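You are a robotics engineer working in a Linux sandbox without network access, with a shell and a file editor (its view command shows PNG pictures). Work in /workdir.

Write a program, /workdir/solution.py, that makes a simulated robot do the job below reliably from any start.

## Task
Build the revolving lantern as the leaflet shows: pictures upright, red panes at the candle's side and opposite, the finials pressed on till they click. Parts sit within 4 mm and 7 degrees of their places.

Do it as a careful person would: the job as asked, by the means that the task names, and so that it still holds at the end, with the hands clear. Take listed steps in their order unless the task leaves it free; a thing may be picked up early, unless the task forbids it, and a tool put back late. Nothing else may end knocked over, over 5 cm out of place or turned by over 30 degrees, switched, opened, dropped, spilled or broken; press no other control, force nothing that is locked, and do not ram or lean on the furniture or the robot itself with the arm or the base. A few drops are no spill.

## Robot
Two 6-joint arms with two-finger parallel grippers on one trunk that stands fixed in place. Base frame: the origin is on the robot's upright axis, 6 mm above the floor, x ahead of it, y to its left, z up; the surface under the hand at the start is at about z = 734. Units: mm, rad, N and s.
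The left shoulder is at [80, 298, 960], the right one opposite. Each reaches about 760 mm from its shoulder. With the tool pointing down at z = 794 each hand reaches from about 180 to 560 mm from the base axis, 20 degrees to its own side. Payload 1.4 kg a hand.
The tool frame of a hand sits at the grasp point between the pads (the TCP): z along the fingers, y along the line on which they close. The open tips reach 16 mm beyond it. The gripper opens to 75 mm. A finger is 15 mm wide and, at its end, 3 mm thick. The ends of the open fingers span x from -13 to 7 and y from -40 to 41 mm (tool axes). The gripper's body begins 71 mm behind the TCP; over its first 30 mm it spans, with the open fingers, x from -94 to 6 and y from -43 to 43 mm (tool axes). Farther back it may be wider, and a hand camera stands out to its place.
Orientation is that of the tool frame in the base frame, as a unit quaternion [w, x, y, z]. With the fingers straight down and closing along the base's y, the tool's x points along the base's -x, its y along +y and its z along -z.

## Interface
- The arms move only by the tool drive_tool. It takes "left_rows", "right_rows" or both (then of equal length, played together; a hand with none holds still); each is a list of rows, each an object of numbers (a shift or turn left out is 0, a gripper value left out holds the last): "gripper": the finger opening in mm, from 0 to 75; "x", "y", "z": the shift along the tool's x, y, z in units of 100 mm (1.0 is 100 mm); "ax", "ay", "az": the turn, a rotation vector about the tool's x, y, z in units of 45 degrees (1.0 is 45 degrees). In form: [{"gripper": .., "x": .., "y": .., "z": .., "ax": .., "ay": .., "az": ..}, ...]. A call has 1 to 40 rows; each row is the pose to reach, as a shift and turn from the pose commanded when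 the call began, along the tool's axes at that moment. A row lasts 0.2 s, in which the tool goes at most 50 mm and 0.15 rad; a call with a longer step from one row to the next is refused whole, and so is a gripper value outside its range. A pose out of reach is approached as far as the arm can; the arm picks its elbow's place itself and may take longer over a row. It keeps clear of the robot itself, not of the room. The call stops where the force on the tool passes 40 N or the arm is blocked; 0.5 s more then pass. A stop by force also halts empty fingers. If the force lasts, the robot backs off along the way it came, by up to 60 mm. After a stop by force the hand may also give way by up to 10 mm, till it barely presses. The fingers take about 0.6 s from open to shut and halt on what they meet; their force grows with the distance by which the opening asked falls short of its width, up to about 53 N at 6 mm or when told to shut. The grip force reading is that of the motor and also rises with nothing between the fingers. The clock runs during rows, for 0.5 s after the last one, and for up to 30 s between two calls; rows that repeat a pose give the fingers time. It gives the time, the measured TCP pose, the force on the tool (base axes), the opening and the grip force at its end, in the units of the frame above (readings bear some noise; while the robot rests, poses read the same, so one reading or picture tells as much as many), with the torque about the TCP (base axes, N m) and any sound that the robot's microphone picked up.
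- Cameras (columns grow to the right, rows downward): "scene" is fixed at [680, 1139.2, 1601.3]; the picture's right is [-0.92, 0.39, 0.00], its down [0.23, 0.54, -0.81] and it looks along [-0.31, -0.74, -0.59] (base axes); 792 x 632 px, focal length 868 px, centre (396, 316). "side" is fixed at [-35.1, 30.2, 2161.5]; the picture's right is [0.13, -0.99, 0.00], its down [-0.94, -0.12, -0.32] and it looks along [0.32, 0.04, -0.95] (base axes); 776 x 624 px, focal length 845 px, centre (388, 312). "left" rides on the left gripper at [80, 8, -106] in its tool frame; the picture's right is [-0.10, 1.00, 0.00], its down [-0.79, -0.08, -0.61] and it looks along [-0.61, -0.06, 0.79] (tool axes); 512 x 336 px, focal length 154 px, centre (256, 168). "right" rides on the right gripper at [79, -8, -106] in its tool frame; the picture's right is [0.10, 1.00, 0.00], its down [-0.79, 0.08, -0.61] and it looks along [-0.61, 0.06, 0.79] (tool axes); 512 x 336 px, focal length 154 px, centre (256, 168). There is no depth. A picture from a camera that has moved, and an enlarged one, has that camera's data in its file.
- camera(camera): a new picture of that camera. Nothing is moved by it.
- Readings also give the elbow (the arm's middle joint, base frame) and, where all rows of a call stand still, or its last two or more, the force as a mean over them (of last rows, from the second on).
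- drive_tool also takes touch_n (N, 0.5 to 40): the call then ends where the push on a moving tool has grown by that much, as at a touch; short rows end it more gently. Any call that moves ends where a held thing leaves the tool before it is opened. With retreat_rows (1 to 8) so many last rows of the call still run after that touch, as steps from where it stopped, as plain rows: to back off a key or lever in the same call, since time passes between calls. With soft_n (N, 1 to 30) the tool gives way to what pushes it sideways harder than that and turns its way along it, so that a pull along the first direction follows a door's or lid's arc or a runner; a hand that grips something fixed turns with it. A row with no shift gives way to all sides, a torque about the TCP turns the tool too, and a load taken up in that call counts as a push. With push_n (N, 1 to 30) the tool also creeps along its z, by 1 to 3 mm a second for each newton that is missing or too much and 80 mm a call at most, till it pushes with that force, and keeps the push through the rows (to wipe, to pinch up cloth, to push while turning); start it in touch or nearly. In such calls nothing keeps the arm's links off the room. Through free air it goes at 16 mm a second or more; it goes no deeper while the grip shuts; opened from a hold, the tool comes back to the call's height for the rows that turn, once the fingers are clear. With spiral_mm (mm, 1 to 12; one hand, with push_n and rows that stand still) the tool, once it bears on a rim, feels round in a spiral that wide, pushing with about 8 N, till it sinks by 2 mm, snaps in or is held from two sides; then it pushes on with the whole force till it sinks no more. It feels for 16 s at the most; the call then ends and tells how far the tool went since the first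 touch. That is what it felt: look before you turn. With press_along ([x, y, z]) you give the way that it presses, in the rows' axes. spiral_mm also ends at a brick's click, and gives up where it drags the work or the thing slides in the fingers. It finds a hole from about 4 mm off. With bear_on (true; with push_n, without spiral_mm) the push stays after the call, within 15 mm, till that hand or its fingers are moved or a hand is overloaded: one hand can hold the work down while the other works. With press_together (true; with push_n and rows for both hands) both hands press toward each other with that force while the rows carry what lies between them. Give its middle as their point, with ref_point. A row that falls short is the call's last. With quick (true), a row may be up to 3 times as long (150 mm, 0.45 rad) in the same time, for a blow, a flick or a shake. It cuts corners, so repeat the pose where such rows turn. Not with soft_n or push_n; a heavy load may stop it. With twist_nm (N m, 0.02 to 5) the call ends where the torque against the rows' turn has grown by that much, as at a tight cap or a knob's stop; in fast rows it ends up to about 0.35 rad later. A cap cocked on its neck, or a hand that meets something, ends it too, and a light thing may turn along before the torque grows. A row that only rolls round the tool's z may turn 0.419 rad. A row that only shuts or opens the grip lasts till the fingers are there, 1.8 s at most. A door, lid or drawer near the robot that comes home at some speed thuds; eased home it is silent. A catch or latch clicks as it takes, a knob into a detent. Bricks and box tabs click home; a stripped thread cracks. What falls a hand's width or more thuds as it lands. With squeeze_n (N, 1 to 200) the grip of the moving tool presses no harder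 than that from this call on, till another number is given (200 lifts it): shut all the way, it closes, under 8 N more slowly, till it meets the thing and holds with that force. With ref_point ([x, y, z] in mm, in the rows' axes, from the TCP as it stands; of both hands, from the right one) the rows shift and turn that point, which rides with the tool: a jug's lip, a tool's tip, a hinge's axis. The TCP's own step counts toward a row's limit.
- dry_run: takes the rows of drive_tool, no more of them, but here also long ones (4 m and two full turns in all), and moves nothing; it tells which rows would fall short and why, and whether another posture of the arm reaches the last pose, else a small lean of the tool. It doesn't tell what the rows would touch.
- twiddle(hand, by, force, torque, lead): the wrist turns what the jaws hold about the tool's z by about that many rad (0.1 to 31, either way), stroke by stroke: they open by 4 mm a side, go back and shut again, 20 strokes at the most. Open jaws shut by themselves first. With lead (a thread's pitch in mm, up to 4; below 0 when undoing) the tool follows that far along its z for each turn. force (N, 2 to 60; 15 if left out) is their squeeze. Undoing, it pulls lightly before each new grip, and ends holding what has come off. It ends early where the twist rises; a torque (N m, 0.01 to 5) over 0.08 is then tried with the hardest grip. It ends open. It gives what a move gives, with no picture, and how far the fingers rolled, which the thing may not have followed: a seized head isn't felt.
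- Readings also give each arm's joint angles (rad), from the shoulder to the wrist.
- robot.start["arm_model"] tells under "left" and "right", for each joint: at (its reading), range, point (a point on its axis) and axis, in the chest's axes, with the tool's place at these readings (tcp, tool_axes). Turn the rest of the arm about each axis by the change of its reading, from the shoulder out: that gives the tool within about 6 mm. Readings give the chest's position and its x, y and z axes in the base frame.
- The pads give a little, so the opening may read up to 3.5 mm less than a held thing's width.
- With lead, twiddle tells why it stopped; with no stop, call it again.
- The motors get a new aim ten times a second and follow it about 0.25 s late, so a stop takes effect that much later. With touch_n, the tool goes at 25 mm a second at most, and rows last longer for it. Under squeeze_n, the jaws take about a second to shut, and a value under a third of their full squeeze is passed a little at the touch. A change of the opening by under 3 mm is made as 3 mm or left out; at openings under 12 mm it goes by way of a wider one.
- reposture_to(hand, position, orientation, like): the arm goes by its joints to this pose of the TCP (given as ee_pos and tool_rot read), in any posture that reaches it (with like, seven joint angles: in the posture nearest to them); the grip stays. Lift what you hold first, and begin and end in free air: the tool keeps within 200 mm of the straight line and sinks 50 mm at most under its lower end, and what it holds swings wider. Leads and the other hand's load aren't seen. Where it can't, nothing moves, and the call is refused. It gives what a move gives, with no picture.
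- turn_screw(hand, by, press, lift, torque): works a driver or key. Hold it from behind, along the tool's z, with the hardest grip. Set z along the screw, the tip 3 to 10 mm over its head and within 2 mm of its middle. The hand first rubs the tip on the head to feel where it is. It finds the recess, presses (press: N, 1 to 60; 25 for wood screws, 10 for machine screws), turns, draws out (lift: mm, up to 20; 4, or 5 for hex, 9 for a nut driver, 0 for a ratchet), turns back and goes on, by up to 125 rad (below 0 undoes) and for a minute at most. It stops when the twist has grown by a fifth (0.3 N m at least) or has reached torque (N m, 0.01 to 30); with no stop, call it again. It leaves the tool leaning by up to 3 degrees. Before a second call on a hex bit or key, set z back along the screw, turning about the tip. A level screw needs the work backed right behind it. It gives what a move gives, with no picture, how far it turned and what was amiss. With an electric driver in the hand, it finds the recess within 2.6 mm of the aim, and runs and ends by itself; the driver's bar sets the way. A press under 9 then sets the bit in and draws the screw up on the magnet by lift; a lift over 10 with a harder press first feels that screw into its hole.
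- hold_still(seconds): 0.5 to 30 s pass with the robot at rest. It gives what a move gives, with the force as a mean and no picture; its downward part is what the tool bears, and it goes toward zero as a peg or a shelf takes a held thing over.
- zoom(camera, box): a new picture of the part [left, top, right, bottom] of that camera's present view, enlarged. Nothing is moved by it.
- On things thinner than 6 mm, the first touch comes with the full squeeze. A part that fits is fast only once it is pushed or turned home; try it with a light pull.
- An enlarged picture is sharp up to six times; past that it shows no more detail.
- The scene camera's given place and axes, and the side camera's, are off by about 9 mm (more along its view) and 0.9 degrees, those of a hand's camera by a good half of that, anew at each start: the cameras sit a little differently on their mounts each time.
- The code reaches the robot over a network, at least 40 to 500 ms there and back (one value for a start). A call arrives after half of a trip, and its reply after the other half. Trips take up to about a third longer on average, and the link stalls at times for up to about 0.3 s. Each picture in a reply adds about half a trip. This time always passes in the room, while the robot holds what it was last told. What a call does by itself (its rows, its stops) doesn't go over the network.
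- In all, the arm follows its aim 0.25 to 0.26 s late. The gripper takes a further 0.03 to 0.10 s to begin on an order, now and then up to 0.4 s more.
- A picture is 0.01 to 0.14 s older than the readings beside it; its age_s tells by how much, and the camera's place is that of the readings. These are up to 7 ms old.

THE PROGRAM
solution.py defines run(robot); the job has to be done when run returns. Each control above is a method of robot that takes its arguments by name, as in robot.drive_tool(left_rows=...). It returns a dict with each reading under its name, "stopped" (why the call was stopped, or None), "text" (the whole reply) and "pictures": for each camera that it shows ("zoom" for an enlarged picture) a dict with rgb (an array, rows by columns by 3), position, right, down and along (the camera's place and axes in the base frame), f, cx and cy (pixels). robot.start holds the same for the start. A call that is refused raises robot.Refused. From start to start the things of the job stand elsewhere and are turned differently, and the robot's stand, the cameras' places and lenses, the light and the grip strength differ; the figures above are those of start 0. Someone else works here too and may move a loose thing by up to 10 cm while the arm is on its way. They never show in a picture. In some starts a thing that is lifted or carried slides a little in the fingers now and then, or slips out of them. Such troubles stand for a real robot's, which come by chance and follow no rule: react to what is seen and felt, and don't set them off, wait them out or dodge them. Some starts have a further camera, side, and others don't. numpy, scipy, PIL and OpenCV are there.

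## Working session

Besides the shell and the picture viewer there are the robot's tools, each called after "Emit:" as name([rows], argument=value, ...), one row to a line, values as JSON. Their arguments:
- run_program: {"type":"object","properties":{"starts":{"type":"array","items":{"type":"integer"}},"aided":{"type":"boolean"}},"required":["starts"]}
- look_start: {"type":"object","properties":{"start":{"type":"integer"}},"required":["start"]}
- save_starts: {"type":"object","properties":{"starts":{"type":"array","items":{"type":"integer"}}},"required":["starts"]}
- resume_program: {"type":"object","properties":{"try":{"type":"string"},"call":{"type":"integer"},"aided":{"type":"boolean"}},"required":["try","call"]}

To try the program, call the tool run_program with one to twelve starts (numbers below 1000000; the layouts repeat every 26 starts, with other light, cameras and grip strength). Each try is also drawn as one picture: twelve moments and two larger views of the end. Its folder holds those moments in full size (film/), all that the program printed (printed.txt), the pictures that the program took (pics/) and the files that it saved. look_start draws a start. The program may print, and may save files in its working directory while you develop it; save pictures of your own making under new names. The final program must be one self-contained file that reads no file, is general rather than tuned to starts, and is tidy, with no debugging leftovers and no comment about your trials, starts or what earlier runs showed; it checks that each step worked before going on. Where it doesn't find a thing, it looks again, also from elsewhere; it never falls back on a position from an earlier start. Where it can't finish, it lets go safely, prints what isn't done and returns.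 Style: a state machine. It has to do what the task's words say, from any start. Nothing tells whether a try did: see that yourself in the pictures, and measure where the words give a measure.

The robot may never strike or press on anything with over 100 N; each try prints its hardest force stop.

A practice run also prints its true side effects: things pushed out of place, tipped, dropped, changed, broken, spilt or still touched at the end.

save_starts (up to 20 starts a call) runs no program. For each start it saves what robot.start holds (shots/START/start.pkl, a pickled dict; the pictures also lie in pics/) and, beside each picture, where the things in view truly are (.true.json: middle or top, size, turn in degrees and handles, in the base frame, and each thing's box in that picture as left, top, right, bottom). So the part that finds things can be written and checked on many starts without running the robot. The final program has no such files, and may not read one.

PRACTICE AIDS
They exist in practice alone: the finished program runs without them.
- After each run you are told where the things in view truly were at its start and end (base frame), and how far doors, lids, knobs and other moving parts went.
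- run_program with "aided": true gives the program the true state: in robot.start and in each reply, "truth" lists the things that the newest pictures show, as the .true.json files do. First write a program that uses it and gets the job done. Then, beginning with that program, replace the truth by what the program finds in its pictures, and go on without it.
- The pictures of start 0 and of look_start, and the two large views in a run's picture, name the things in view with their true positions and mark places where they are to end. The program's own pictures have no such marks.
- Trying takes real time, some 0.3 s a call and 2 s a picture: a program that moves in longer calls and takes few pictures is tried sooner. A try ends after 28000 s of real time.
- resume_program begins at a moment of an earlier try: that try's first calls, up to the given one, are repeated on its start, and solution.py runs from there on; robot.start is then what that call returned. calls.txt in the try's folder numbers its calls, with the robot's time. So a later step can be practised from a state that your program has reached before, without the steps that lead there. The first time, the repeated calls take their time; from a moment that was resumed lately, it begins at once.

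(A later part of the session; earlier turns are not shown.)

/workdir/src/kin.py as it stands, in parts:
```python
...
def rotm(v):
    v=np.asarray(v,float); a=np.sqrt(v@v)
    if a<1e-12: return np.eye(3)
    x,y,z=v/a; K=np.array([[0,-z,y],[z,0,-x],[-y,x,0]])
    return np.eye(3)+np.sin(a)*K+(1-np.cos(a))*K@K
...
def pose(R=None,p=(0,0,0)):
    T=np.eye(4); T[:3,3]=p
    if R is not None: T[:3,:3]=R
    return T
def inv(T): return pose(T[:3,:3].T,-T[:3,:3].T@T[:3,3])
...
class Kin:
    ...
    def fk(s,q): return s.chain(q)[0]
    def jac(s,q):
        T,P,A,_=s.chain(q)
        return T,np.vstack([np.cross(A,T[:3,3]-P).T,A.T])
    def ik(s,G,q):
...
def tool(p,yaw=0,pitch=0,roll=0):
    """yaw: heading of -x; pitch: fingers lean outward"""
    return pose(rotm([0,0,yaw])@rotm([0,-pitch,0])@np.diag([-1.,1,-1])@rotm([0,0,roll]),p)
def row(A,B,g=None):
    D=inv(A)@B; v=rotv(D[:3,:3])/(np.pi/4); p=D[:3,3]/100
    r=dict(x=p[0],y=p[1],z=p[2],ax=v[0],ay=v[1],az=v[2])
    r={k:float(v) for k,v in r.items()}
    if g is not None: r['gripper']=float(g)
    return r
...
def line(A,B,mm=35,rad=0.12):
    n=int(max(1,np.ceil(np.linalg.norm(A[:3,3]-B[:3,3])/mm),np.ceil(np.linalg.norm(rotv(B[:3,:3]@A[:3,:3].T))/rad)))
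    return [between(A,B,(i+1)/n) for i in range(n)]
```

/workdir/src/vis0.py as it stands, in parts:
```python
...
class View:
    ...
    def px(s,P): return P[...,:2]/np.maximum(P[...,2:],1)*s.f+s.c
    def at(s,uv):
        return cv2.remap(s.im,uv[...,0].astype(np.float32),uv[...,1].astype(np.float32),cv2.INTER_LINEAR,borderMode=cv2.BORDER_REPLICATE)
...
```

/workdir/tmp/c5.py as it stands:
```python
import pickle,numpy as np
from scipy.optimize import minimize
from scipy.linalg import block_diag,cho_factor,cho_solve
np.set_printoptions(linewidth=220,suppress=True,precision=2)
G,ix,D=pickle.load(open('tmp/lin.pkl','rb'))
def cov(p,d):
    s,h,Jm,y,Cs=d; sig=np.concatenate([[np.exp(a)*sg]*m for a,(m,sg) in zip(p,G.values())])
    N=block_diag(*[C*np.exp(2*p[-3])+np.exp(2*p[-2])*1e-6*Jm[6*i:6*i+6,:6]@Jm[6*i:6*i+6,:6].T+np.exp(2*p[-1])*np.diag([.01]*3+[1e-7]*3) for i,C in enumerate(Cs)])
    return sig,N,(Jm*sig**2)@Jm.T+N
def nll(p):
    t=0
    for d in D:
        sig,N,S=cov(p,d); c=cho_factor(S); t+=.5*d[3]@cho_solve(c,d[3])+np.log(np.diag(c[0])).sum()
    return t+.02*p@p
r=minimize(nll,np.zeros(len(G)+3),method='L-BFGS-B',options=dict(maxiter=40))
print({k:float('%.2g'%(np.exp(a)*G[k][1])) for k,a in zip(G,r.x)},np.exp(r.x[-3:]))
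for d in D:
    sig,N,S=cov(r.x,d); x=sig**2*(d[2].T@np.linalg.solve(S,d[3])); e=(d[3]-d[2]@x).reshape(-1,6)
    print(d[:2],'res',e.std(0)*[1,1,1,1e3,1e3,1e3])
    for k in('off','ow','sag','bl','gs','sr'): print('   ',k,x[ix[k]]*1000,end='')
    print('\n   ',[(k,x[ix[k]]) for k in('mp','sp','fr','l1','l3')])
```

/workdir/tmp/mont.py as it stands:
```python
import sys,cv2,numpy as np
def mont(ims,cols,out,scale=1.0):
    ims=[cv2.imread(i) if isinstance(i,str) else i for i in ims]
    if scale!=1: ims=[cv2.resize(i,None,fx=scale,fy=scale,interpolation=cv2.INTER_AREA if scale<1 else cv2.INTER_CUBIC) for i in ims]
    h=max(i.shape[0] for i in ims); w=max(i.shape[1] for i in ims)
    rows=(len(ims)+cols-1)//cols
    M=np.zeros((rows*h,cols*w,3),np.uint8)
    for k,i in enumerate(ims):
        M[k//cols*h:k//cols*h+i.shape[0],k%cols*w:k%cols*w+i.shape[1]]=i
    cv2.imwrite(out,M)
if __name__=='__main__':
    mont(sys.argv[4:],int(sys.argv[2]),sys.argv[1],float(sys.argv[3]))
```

```bash
cd /workdir
cat > tmp/e3.py <<'E'
import pickle,time
def run(robot):
    st=robot.start; h='right'; K=Kin(st,h); cmd=K.fk(K.at); qc=K.at.copy(); log=[]; pics=[]
    ow=np.array([0,.005,.002,.024,.018,-.011]); sh=K.T0[:3,3]-K.fk(K.at+ow*[0,0,0,1,1,1])[:3,3]+[2,2,1]
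    def qof(G):
        q,e=K.ik(pose(None,-sh)@G,qc); assert e<.5,(G,e); return q-ow
    def play(qs,tag='',g=None,**kw):
        nonlocal cmd,qc
        path=[K.fk(q) for q in qs]
        r=robot.drive_tool(**{h+'_rows':[row(cmd,B,g) for B in path]},**kw)
        cmd=path[-1]; qc=qs[-1].copy(); r.pop('truth',0)
        q=np.array(r[h+'_joint angles'])[J]
        print(tag,r['time_s'],np.round(r[h+'_ee_pos'],1),(r[h+'_ee_pos']-cmd[:3,3]).round(1),((q-qc)*1000).round(0),r.get(h+'_mean force',r[h+'_ft_force']),r[h+'_opening'],r[h+'_gripper_force'],r['stopped'])
        log.append((tag,qc,r)); return r
    def goq(q,tag='',g=None,mm=40,hold=0,**kw):
        n=1
        while True:
            qs=[qc+(q-qc)*(i+1)/n for i in range(n)]; path=[K.fk(x) for x in qs]
            if all(len(line(a,b,mm,0.14))==1 for a,b in zip([cmd]+path,path)): break
            n+=1
        return play(qs+[q]*hold,tag,g,**kw)
    def go(G,*a,**k): return goq(qof(G),*a,**k)
    def shot(cam,P,rad,tag):
        if cam==h:
            C=pose(None,sh)@K.fk(qc+ow)@pose(rotm([-.533,-.484,1.415]),[79.3,-8,-105.4])@pose(None,[4.4,6.4,6.9]); f=154.3; c=np.array([256,168])
        else:
            p=st['pictures'][cam]; C=pose(np.array([p['right'],p['down'],p['along']]).T,p['position']); f=p['f']; c=np.array([p['cx'],p['cy']])
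        v=(inv(C)@np.r_[P,1])[:3]; u=v[:2]/v[2]*f+c; half=np.minimum(c,rad/v[2]*f*c/c[1]); u=np.clip(u,half,2*c-half)
        pics.append((tag,robot.zoom(camera=cam,box=[int(a) for a in np.r_[u-half,u+half]])['pictures']['zoom'],pose(None,sh)@K.fk(np.array(log[-1][2][h+'_joint angles'])[J]+ow)))
    P=np.array([380,-280,1020.]); d=P-st['pictures']['scene']['position']; d/=np.linalg.norm(d)
    for axis,sg,g in ((1,1,18),(0,1,18),(0,1,75)):
        best=None
        for s2 in (1,-1):
          for a in np.arange(0,6.28,.2):
            z=rotm(d*a)@np.cross(d,[0,0,1]); z/=np.linalg.norm(z)
            R=np.array([np.cross(d*s2,z),d*s2,z]).T if axis==1 else np.array([d*s2,np.cross(z,d*s2),z]).T
            q,e=K.ik(pose(R,P+z*60-sh),K.at)
            if e<.01 and (q>K.range[:,0]+.1).all() and (q<K.range[:,1]-.1).all() and (best is None or np.abs(q-K.at).sum()<best[0]): best=(np.abs(q-K.at).sum(),q-ow,z)
        goq(best[1],'show',g,hold=4); shot('scene',P-best[2]*60,190,'hand'); shot('scene',P+best[2]*20,75,'fing')
    goq(K.at,'home')
    for name,xy,z,yaw in (('spindle',(497,-95),850,0.3),('post',(494,-150),875,-0.07)):
        go(tool([*xy,950],yaw,.6),'above',45); go(tool([*xy,z],yaw,.6),'down',mm=15); shot(h,[*xy,z-20],70,name)
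        play([qc],'close',0); go(tool([*xy,z+60],yaw,.6),'lift',mm=10)
        shot('scene',[*xy,820],40,name); shot('scene',[*xy,890],95,name);shot(h,[*xy,822],30,name); shot(h,[*xy,880],110,name)
        go(tool([*xy,z+190],yaw,.8),'up'); go(tool([440,-480+(name=='post')*50,z+190],0,.6),'away'); go(tool([440,-480+(name=='post')*50,z],0,.6),'dn'); play([qc],'open',45); go(tool([400,-400,1000],0,.6),'up')
    go(tool([330,-400,900],0,.3),'x',0); G=tool([330,-400,790],0,.3); go(G,'x')
    for z in (770,760,755,750,745,740,730,720,710,720,740,760,790):
        r=go(tool([330,-400,z],0,.3),f'press{z}',mm=5,hold=3)
        if r['stopped']: break
    r=go(tool([330,-400,720],0,.3),'touch',mm=5,touch_n=3); print(r['text'])
    play([qc]*3,'still'); go(tool([330,-400,760],0,.3),'up40',hold=3)
    pickle.dump((st,log,pics),open('log.pkl','wb'))
E
cat src/kin.py tmp/e3.py > solution.py
```

```text
(no output)
```

Emit:
run_program(starts=[20], aided=true)

```text
start 20: the program ran to its end; ended at 82 s after 51 calls; force stops 1, the hardest at 44 N; side effects: none; picture: runs/006_start20/film.png
truly, at the start (base frame, mm): lantern base middle [421.0, 71.0, 752.0], turned 85.0 degrees; lantern post middle [494.0, -150.0, 831.0], turned -94.0 degrees; lantern post middle [490.0, -205.0, 831.0], turned -94.0 degrees; lantern post middle [487.0, -260.0, 831.0], turned -94.0 degrees; lantern post middle [483.0, -315.0, 831.0], turned -94.0 degrees; lantern pane middle [585.0, 418.0, 811.0], turned -100.0 degrees; lantern pane middle [620.0, 412.0, 811.0], turned -100.0 degrees; lantern pane middle [659.0, 405.0, 811.0], turned -100.0 degrees; lantern pane middle [695.0, 398.0, 811.0], turned -100.0 degrees; battery candle middle [393.0, -298.0, 765.0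], turned 65.0 degrees; spindle middle [497.0, -95.0, 819.0], turned -94.0 degrees; vane wheel middle [283.0, 173.0, 775.0], turned 114.0 degrees; top frame middle [399.0, 338.0, 747.0], turned -10.0 degrees; finial middle [253.0, -4.0, 752.0], turned 83.0 degrees; finial middle [396.0, -54.0, 752.0], turned 131.0 degrees; finial middle [305.0, -105.0, 752.0], turned 81.0 degrees
truly, at the end (base frame, mm): lantern base middle [421.0, 71.0, 752.0], turned 85.0 degrees; lantern post middle [437.0, -429.0, 823.0], turned -90.0 degrees; lantern post middle [487.0, -206.0, 831.0], turned -92.0 degrees; lantern post middle [485.0, -261.0, 831.0], turned -92.0 degrees; lantern post middle [483.0, -316.0, 831.0], turned -92.0 degrees; lantern pane middle [585.0, 418.0, 811.0], turned -100.0 degrees; lantern pane middle [620.0, 412.0, 811.0], turned -100.0 degrees; lantern pane middle [659.0, 405.0, 811.0], turned -100.0 degrees; lantern pane middle [695.0, 398.0, 811.0], turned -100.0 degrees; battery candle middle [393.0, -298.0, 765.0], turned 65.0 degrees; spindle middle [403.0, -408.0, 750.0], turned -155.0 degrees; vane wheel middle [283.0, 173.0, 775.0], turned 114.0 degrees; top frame middle [399.0, 338.0, 747.0], turned -10.0 degrees; finial middle [253.0, -4.0, 752.0], turned 83.0 degrees; finial middle [396.0, -54.0, 752.0], turned 131.0 degrees; finial middle [305.0, -105.0, 752.0], turned 81.0 degrees
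2.   6.] [-0.6, -0.5, 0.1] 0.0 39.4 None
x 62.2 [ 332.9 -402.   797.3] [ 3.3 -0.2  4.3] [  1. -12.  -6.   7.  -4.   1.] [-0.9, 1.1, 2.0] 0.0 39.1 None
press770 64.6 [ 332.3 -401.9  776.5] [ 2.6 -0.1  3.5] [ 1. -9. -6. 11. -4.  1.] [-0.03, 0.1, 0.93] 0.0 38.9 None
press760 66.7 [ 332.7 -402.   766.1] [ 2.9 -0.2  3.2] [ 1. -8. -6.  9. -4.  1.] [0.42, -0.27, 0.93] 0.0 39.1 None
press755 68.5 [ 332.9 -401.9  761.3] [ 3.1 -0.   3.4] [ 1. -9. -7.  9. -4.  1.] [-0.68, 0.08, 1.19] 0.0 39.5 None
press750 70.4 [ 333.1 -401.8  760.7] [3.2 0.1 7.8] [  1. -26. -10.  30.  -4.   1.] [-2.04, 1.12, 7.92] 0.0 39.3 None
press745 72.2 [ 333.  -402.2  760.2] [ 3.1 -0.3 12.3] [ -1. -43. -13.  51.  -4.   1.] [-4.59, 1.36, 15.95] 0.0 39.3 None
press740 74.1 [ 333.  -402.   759.8] [ 3.1 -0.1 16.9] [  1. -61. -16.  72.  -4.   1.] [-6.08, 1.67, 21.85] 0.0 38.7 None
press730 76.2 [ 331.1 -401.8  756.5] [ 1.1  0.1 23.6] [ -1. -90. -21. 114.  -4.   1.] [-8.61, 2.47, 32.95] 0.0 39.6 None
press720 77.7 [ 328.4 -401.   760.9] [-1.6  0.9 38. ] [  -1. -148.  -29.  197.   -2.    1.] [-0.3, 0.3, 6.8] 0.0 0.0 stopped in row 3 (right hand): the force on the tool passed its limit at 44 N (the readings are from after the stop); the commanded pose is now the measured one
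touch 78.7 [ 328.6 -400.8  761. ] [-1.4  1.1 38.1] [   1. -148.  -29.  197.   -0.    1.] [-1.59, 0.4, 6.67] 0.0 0.0 None
time_s: 78.7
left_ee_pos: [365.5, 217.5, 966.6]
left_tool_rot: [0.003, 0.0, 1.0, -0.004]
left_ft_force: [0.1, 0.0, -0.1]
left_mean force: [0.03, 0.32, -0.34]
left_moment: [0.01, -0.02, 0.03]
left_opening: 74.9
left_gripper_force: 0.0
left_joint angles: [0.229, 0.33, 0.0, 1.492, 1.312, 1.564, 0.229]
left_elbow: [163.0, 275.9, 1209.9]
right_ee_pos: [328.6, -400.8, 761.0]
right_tool_rot: [0.158, 0.005, 0.987, 0.008]
right_ft_force: [-1.1, 0.7, 6.9]
right_mean force: [-1.59, 0.4, 6.67]
right_moment: [-0.02, 0.08, 0.01]
right_opening: 0.0
right_gripper_force: 0.0
right_joint angles: [-0.38, 0.347, 0.0, 2.41, 0.093, 1.442, -0.354]
right_elbow: [162.0, -340.9, 1208.1]
right joints allow a turn about the tool's z of: [2.618, -1.745]
chest position: [-0.3, 0.1, 960.1]
chest axes: [[1.0, 0.0, 0.0001], [0.0, 1.0, -0.0001], [-0.0001, 0.0001, 1.0]]
stops so far: 1, the hardest at 44 N
still 80.2 [ 328.6 -400.8  761. ] [-1.4  1.1 38.1] [   1. -148.  -29.  197.   -0.    1.] [-0.83, 0.79, 6.48] 0.0 0.1 None
up40 82.0 [ 327.9 -400.4  792.3] [-1.9  1.4 29.4] [   1. -100.  -40.  157.   -0.    2.] [-0.29, 0.06, -1.09] 0.0 0.1 None
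```

```bash
cd /workdir && R=$(ls -d runs/* | tail -1); grep -v '^left\|^right\|^chest' $R/printed.txt | cut -c1-200; python3 tmp/mont.py tmp/a.png 3 0.8 $R/pics/00[1-6]_zoom.png;  python3 tmp/mont.py tmp/b.png 3 0.8 $R/pics/0{08,09,10,13,14,15}_zoom.png
```

```text
show 3.6 [ 399.4 -310.6  979.5] [0.3 1.  3.4] [ -3. -14.  -2.   3. -12.  -4.] [-0.27, 0.18, 0.5] 18.3 0.2 None
show 9.2 [ 375.2 -325.   978.4] [-0.6 -0.8  0.2] [ -4. -10.   3.  -6.  -7.   0.] [-1.05, -0.83, -0.14] 18.3 0.0 None
show 12.8 [ 375.3 -324.5  978.4] [-0.5 -0.3  0.2] [ -2. -10.   3.  -6.  -7.   0.] [-0.53, -0.55, 0.22] 74.9 0.1 None
home 18.0 [ 272.6 -448.1  960. ] [-1.6  0.5 -3.9] [ 2. 11.  5.  3.  5. -5.] [-0.9, 0.6, -1.0] 74.9 0.0 None
above 21.6 [490.4 -92.5 957. ] [-2.  -1.   1.2] [-3. -8.  4.  7. -4. -1.] [-3.5, -3.0, -0.9] 44.9 0.1 None
down 23.9 [494.5 -89.9 862.4] [1.5 1.3 6.7] [ -1. -11.  -9.  12.  -4.   1.] [0.9, -0.2, 0.3] 44.9 0.0 None
close 25.6 [494.7 -90.4 861.9] [1.7 0.8 6.2] [ -3. -11.  -7.   9.  -4.   1.] [0.58, 0.19, 0.9] 11.7 51.1 None
lift 27.9 [488.5 -92.9 903.1] [ -4.1  -1.6 -12.7] [-3. 15. 17. -3. -8.  1.] [-1.5, -0.4, -1.4] 11.7 50.7 None
up 31.5 [ 490.9  -92.9 1034.8] [ -0.4  -1.  -12. ] [-1. 15. 14. -1. -1.  5.] [-0.4, -0.8, -1.7] 11.7 51.7 None
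away 34.6 [ 437.6 -482.9 1035.7] [  0.2  -1.2 -10.1] [-0. 13. 15. -8.  6.  2.] [0.6, -0.4, -1.6] 11.7 50.9 None
dn 36.6 [ 437.5 -483.6  857.8] [-1.  -1.2  2.1] [ -4. -10.   3.   1.   3.  -1.] [0.1, -0.5, -0.8] 11.7 50.6 None
open 37.8 [ 437.4 -483.3  856.8] [-1.1 -0.9  1.1] [-2. -8.  5. -0.  5.  0.] [-0.93, 0.29, 0.34] 44.5 0.0 None
up 39.6 [ 397.8 -400.5 1000.1] [ 0.2  0.4 -5.4] [  0.   6.  13. -11.  -1.  -1.] [-0.2, -0.6, -2.2] 44.5 0.1 None
above 42.1 [ 487.8 -146.9  955.9] [-2.3 -0.2  0.7] [-0. -9.  4.  7. -7. -2.] [-3.4, -1.7, -0.8] 44.5 0.0 None
down 44.1 [ 492.5 -144.5  886.8] [1.9 2.  6.6] [ -0. -10. -11.  10.  -7.  -2.] [0.0, 0.4, 1.2] 44.5 0.0 None
close 45.9 [ 492.  -145.6  885.9] [1.4 0.9 5.7] [  2. -10.  -6.   6.  -0.   0.] [0.67, -0.11, 1.15] 17.2 50.5 None
lift 48.2 [ 489.3 -147.3  931. ] [-0.9 -0.7 -9.2] [-0. 16.  8. -5. -0.  0.] [0.6, -0.7, -1.6] 17.2 50.7 None
up 51.8 [ 490.2 -146.9 1062. ] [ 1.2  0.1 -9. ] [ -6.  15.   5.   3. -10.   6.] [-0.7, -1.3, -1.6] 17.2 51.2 None
away 54.3 [ 438.1 -431.6 1064.7] [ 0.9 -0.7 -6. ] [-0. 11.  4. -2.  3.  2.] [0.4, 0.2, -0.1] 17.2 50.7 None
dn 56.1 [ 438.7 -433.3  885.8] [ 0.3 -1.9  5.2] [-5. -9. -8. 12.  1. -3.] [0.9, -0.6, 0.8] 17.2 50.9 None
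open 57.4 [ 438.8 -432.8  885.6] [ 0.4 -1.4  5. ] [-3. -9. -8. 14.  1.  0.] [0.1, -0.29, 1.06] 45.2 0.2 None
up 59.1 [ 396.9 -400.9 1000.6] [-0.7 -0.  -4.9] [-5.  6. 11. -5. -7. -3.] [-0.3, 0.1, -2.0] 45.2 0.0 None
x 60.7 [ 331.1 -400.   907.7] [2.2 1.5 4.6] [  4. -13.  -4.   3.  -2.   6.] [-0.6, -0.5, 0.1] 0.0 39.4 None
x 62.2 [ 332.9 -402.   797.3] [ 3.3 -0.2  4.3] [  1. -12.  -6.   7.  -4.   1.] [-0.9, 1.1, 2.0] 0.0 39.1 None
press770 64.6 [ 332.3 -401.9  776.5] [ 2.6 -0.1  3.5] [ 1. -9. -6. 11. -4.  1.] [-0.03, 0.1, 0.93] 0.0 38.9 None
press760 66.7 [ 332.7 -402.   766.1] [ 2.9 -0.2  3.2] [ 1. -8. -6.  9. -4.  1.] [0.42, -0.27, 0.93] 0.0 39.1 None
press755 68.5 [ 332.9 -401.9  761.3] [ 3.1 -0.   3.4] [ 1. -9. -7.  9. -4.  1.] [-0.68, 0.08, 1.19] 0.0 39.5 None
press750 70.4 [ 333.1 -401.8  760.7] [3.2 0.1 7.8] [  1. -26. -10.  30.  -4.   1.] [-2.04, 1.12, 7.92] 0.0 39.3 None
press745 72.2 [ 333.  -402.2  760.2] [ 3.1 -0.3 12.3] [ -1. -43. -13.  51.  -4.   1.] [-4.59, 1.36, 15.95] 0.0 39.3 None
press740 74.1 [ 333.  -402.   759.8] [ 3.1 -0.1 16.9] [  1. -61. -16.  72.  -4.   1.] [-6.08, 1.67, 21.85] 0.0 38.7 None
press730 76.2 [ 331.1 -401.8  756.5] [ 1.1  0.1 23.6] [ -1. -90. -21. 114.  -4.   1.] [-8.61, 2.47, 32.95] 0.0 39.6 None
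press720 77.7 [ 328.4 -401.   760.9] [-1.6  0.9 38. ] [  -1. -148.  -29.  197.   -2.    1.] [-0.3, 0.3, 6.8] 0.0 0.0 stopped in row 3 (right hand): the force on the tool passed its limit at 44 N (the 
touch 78.7 [ 328.6 -400.8  761. ] [-1.4  1.1 38.1] [   1. -148.  -29.  197.   -0.    1.] [-1.59, 0.4, 6.67] 0.0 0.0 None
time_s: 78.7
stops so far: 1, the hardest at 44 N
still 80.2 [ 328.6 -400.8  761. ] [-1.4  1.1 38.1] [   1. -148.  -29.  197.   -0.    1.] [-0.83, 0.79, 6.48] 0.0 0.1 None
up40 82.0 [ 327.9 -400.4  792.3] [-1.9  1.4 29.4] [   1. -100.  -40.  157.   -0.    2.] [-0.29, 0.06, -1.09] 0.0 0.1 None[ WARN:0@0.008] global loadsave.cpp:275 findDecoder imread_('runs/006_start20/pics/008_zoom.png'): can't open/read file: check file path/integrity
[ WARN:0@0.045] global loadsave.cpp:275 findDecoder imread_('runs/006_start20/pics/013_zoom.png'): can't open/read file: check file path/integrity
[ WARN:0@0.045] global loadsave.cpp:275 findDecoder imread_('runs/006_start20/pics/014_zoom.png'): can't open/read file: check file path/integrity
[ WARN:0@0.045] global loadsave.cpp:275 findDecoder imread_('runs/006_start20/pics/015_zoom.png'): can't open/read file: check file path/integrity
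Traceback (most recent call last):
  File "/workdir/tmp/mont.py", line 12, in <module>
    mont(sys.argv[4:],int(sys.argv[2]),sys.argv[1],float(sys.argv[3]))
    ~~~~^^^^^^^^^^^^^^^^^^^^^^^^^^^^^^^^^^^^^^^^^^^^^^^^^^^^^^^^^^^^^^
  File "/workdir/tmp/mont.py", line 4, in mont
    if scale!=1: ims=[cv2.resize(i,None,fx=scale,fy=scale,interpolation=cv2.INTER_AREA if scale<1 else cv2.INTER_CUBIC) for i in ims]
                      ~~~~~~~~~~^^^^^^^^^^^^^^^^^^^^^^^^^^^^^^^^^^^^^^^^^^^^^^^^^^^^^^^^^^^^^^^^^^^^^^^^^^^^^^^^^^^^^^^
cv2.error: OpenCV(4.12.0) /io/opencv/modules/imgproc/src/resize.cpp:4208: error: (-215:Assertion failed) !ssize.empty() in function 'resize'
```

View /workdir/tmp/a.png

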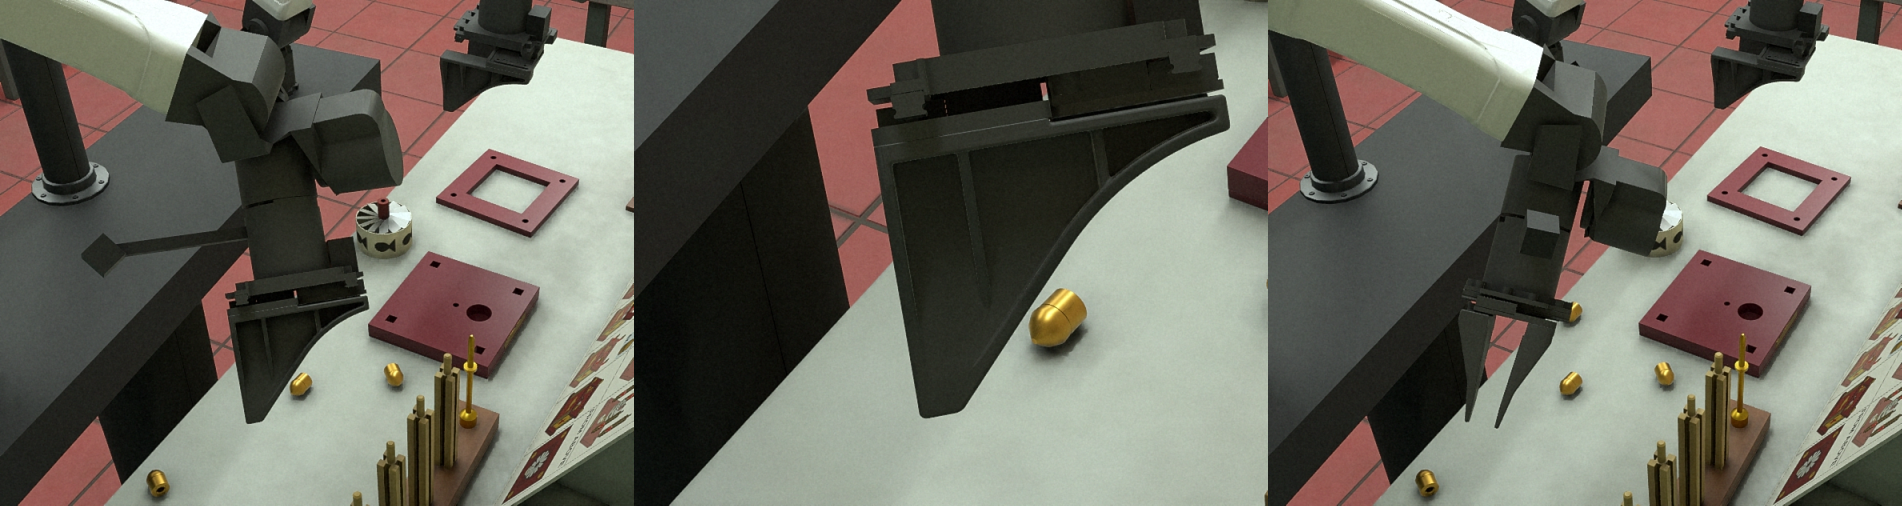

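View /workdir/tmp/b.png

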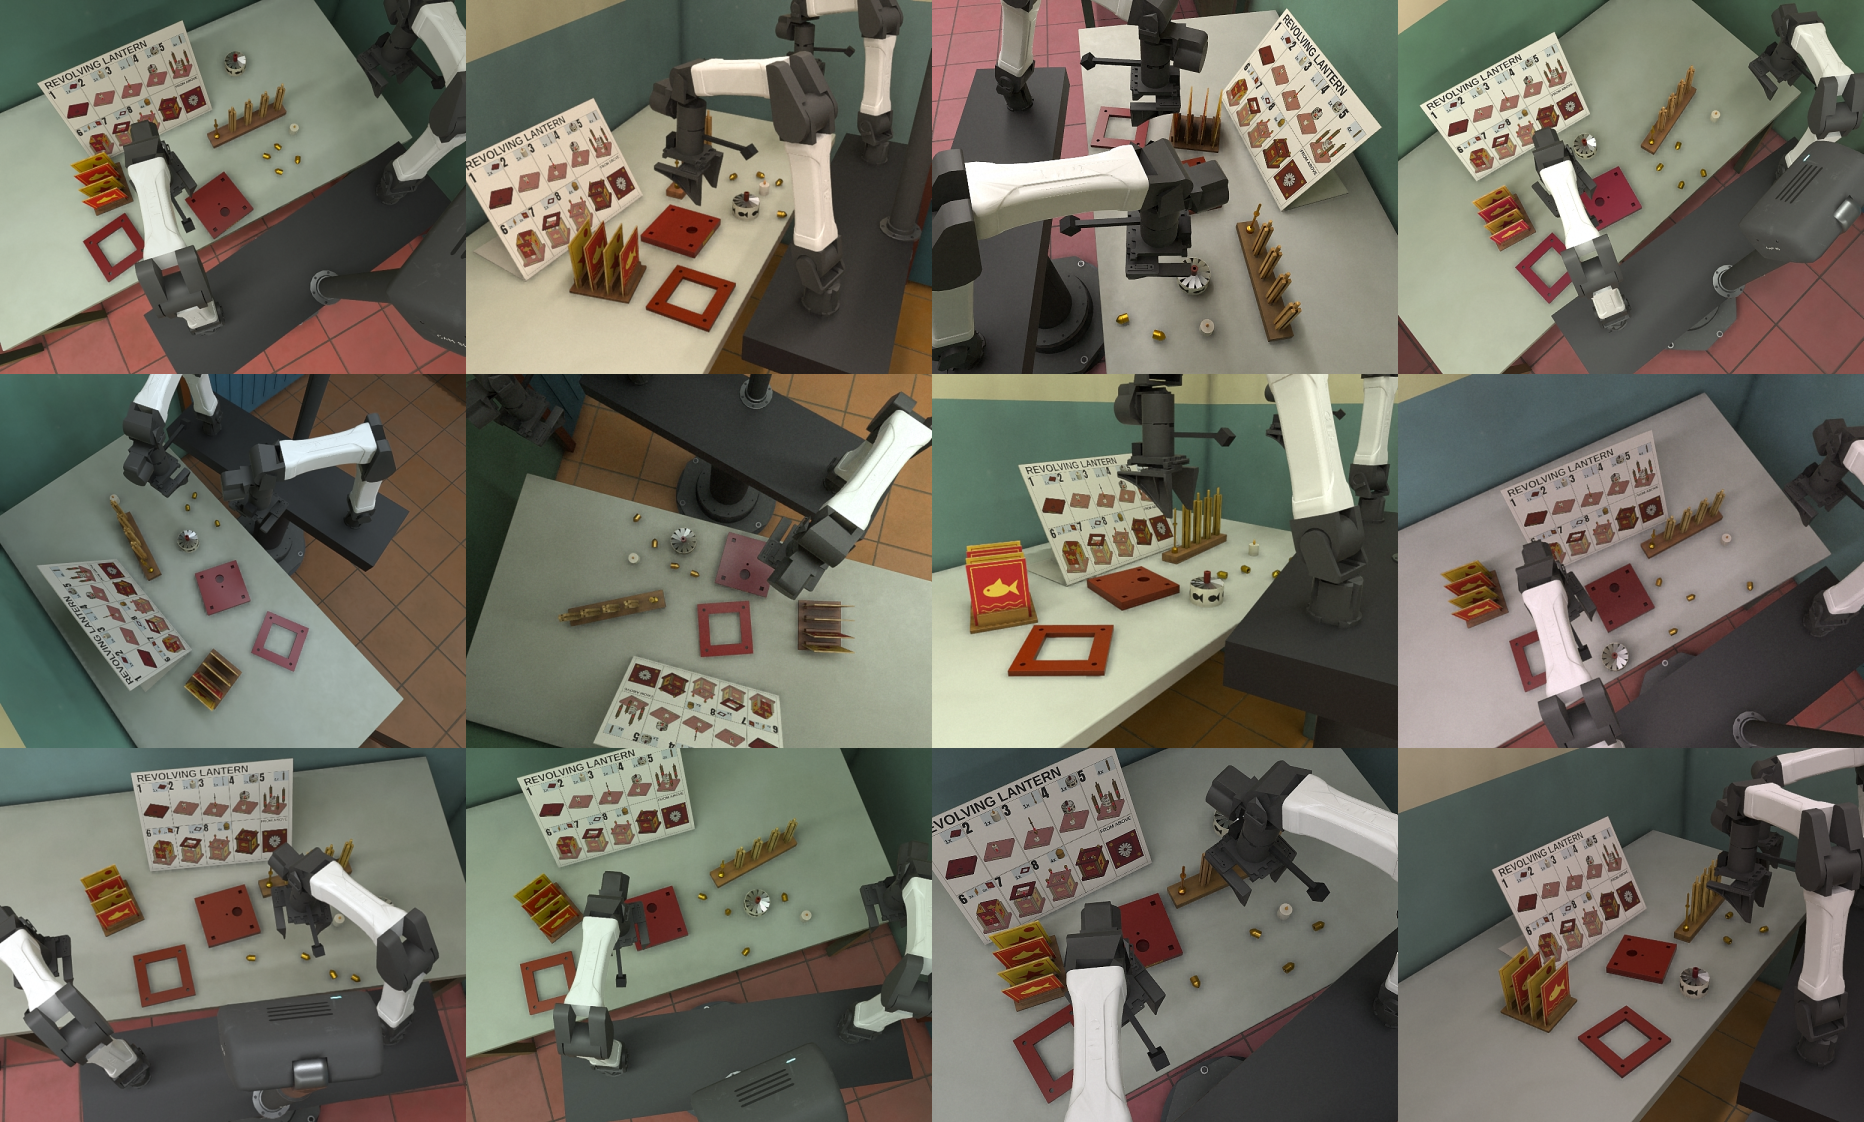

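```bash
cd /workdir && cat > tmp/v2.py <<'E'
import pickle,sys,cv2,numpy as np
sys.path+=['tmp','src']
from mont import mont
from vis0 import *
np.set_printoptions(linewidth=220,suppress=True,precision=2)
st,log,pics=pickle.load(open('runs/006_start20/log.pkl','rb'))
K=Kin(st,'right')
A=[];B=[]
for tag,qc,r in log[:-4]:
    q=np.array(r['right_joint angles'])[J]; T,Jm=K.jac(q); F=r.get('right_mean force',r['right_ft_force'])
    tau=Jm[:3].T@F/1000+Jm[3:].T@r['right_moment']; A.append(q-qc);B.append(tau)
    if 'press' in tag: print(tag,(q-qc)*1000,tau,tau/(q-qc))
A=np.array(A);B=np.array(B); print((A*B).sum(0)/(A*A).sum(0))
print([ (i,p[0]) for i,p in enumerate(pics)])
for i in(0,1,3,5):
    v=View(pics[i][1]); C=inv(v.told)@pics[i][2]; print(i,'mm/px',C[2,3]/v.f,v.px(C[:3,3]),C[:3,:3].round(2).tolist())
g=lambda i,k=1:cv2.resize(pics[i][1]['rgb'][:,:,::-1],None,fx=k,fy=k,interpolation=cv2.INTER_CUBIC)
mont([g(3,.8),g(5,.8),g(7,.8),g(6,.8),g(10,.8),g(11,.8),g(9,1.2),g(13,1.2),g(15,1.2),],3,'tmp/a.png')
E
python3 tmp/v2.py
```

```text
press770 [ 0.97 -9.23 -6.36 10.59 -4.46  0.95] [ 0.01 -0.22 -0.14 -0.   -0.03  0.02] [14.61 24.15 21.49 -0.05  6.92 22.13]
press760 [ 0.97 -8.22 -6.21  9.44 -4.46  0.95] [-0.01 -0.37 -0.42 -0.18  0.02 -0.04] [-11.22  45.35  67.11 -18.81  -3.4  -39.03]
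press755 [ 0.97 -9.26 -6.97  9.23 -4.46  0.95] [-0.02 -0.18  0.09  0.13 -0.02 -0.01] [-17.93  19.08 -13.41  14.28   5.4  -11.44]
press750 [  0.97 -25.65 -10.27  29.92  -4.46   0.95] [ 0.13 -1.62 -0.34  0.34 -0.11  0.03] [131.9   63.34  33.13  11.32  24.54  33.09]
press745 [ -1.03 -43.37 -13.12  51.49  -4.46   0.95] [-0.11 -3.3  -0.68  0.66 -0.03  0.08] [105.66  76.08  51.61  12.8    6.39  87.05]
press740 [  0.97 -61.39 -15.51  71.91  -4.46   0.95] [-0.13 -4.53 -1.    0.88 -0.02  0.06] [-137.02   73.84   64.24   12.2     3.43   65.46]
press730 [ -1.03 -90.31 -20.92 114.23  -4.46   0.95] [-0.16 -6.92 -1.63  1.22 -0.07  0.09] [152.    76.61  77.99  10.71  15.71  98.58]
[33.92 66.24 57.11 10.67  0.45  4.22]
[(0, 'hand'), (1, 'fing'), (2, 'hand'), (3, 'fing'), (4, 'hand'), (5, 'fing'), (6, 'spindle'), (7, 'spindle'), (8, 'spindle'), (9, 'spindle'), (10, 'spindle'), (11, 'post'), (12, 'post'), (13, 'post'), (14, 'post'), (15, 'post')]
0 mm/px 0.5960270697209398 [331.99 510.02] [[-0.97, -0.19, 0.17], [0.16, 0.05, 0.99], [-0.2, 0.98, -0.02]]
1 mm/px 0.23671173513424937 [419.36 472.89] [[-0.97, -0.19, 0.17], [0.16, 0.05, 0.99], [-0.2, 0.98, -0.02]]
3 mm/px 0.23576663313208965 [349.   482.27] [[0.19, -0.96, -0.23], [-0.06, -0.24, 0.97], [-0.98, -0.17, -0.1]]
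5 mm/px 0.23591449377119977 [350.6  480.47] [[0.19, -0.96, -0.23], [-0.06, -0.24, 0.97], [-0.98, -0.17, -0.1]]
```

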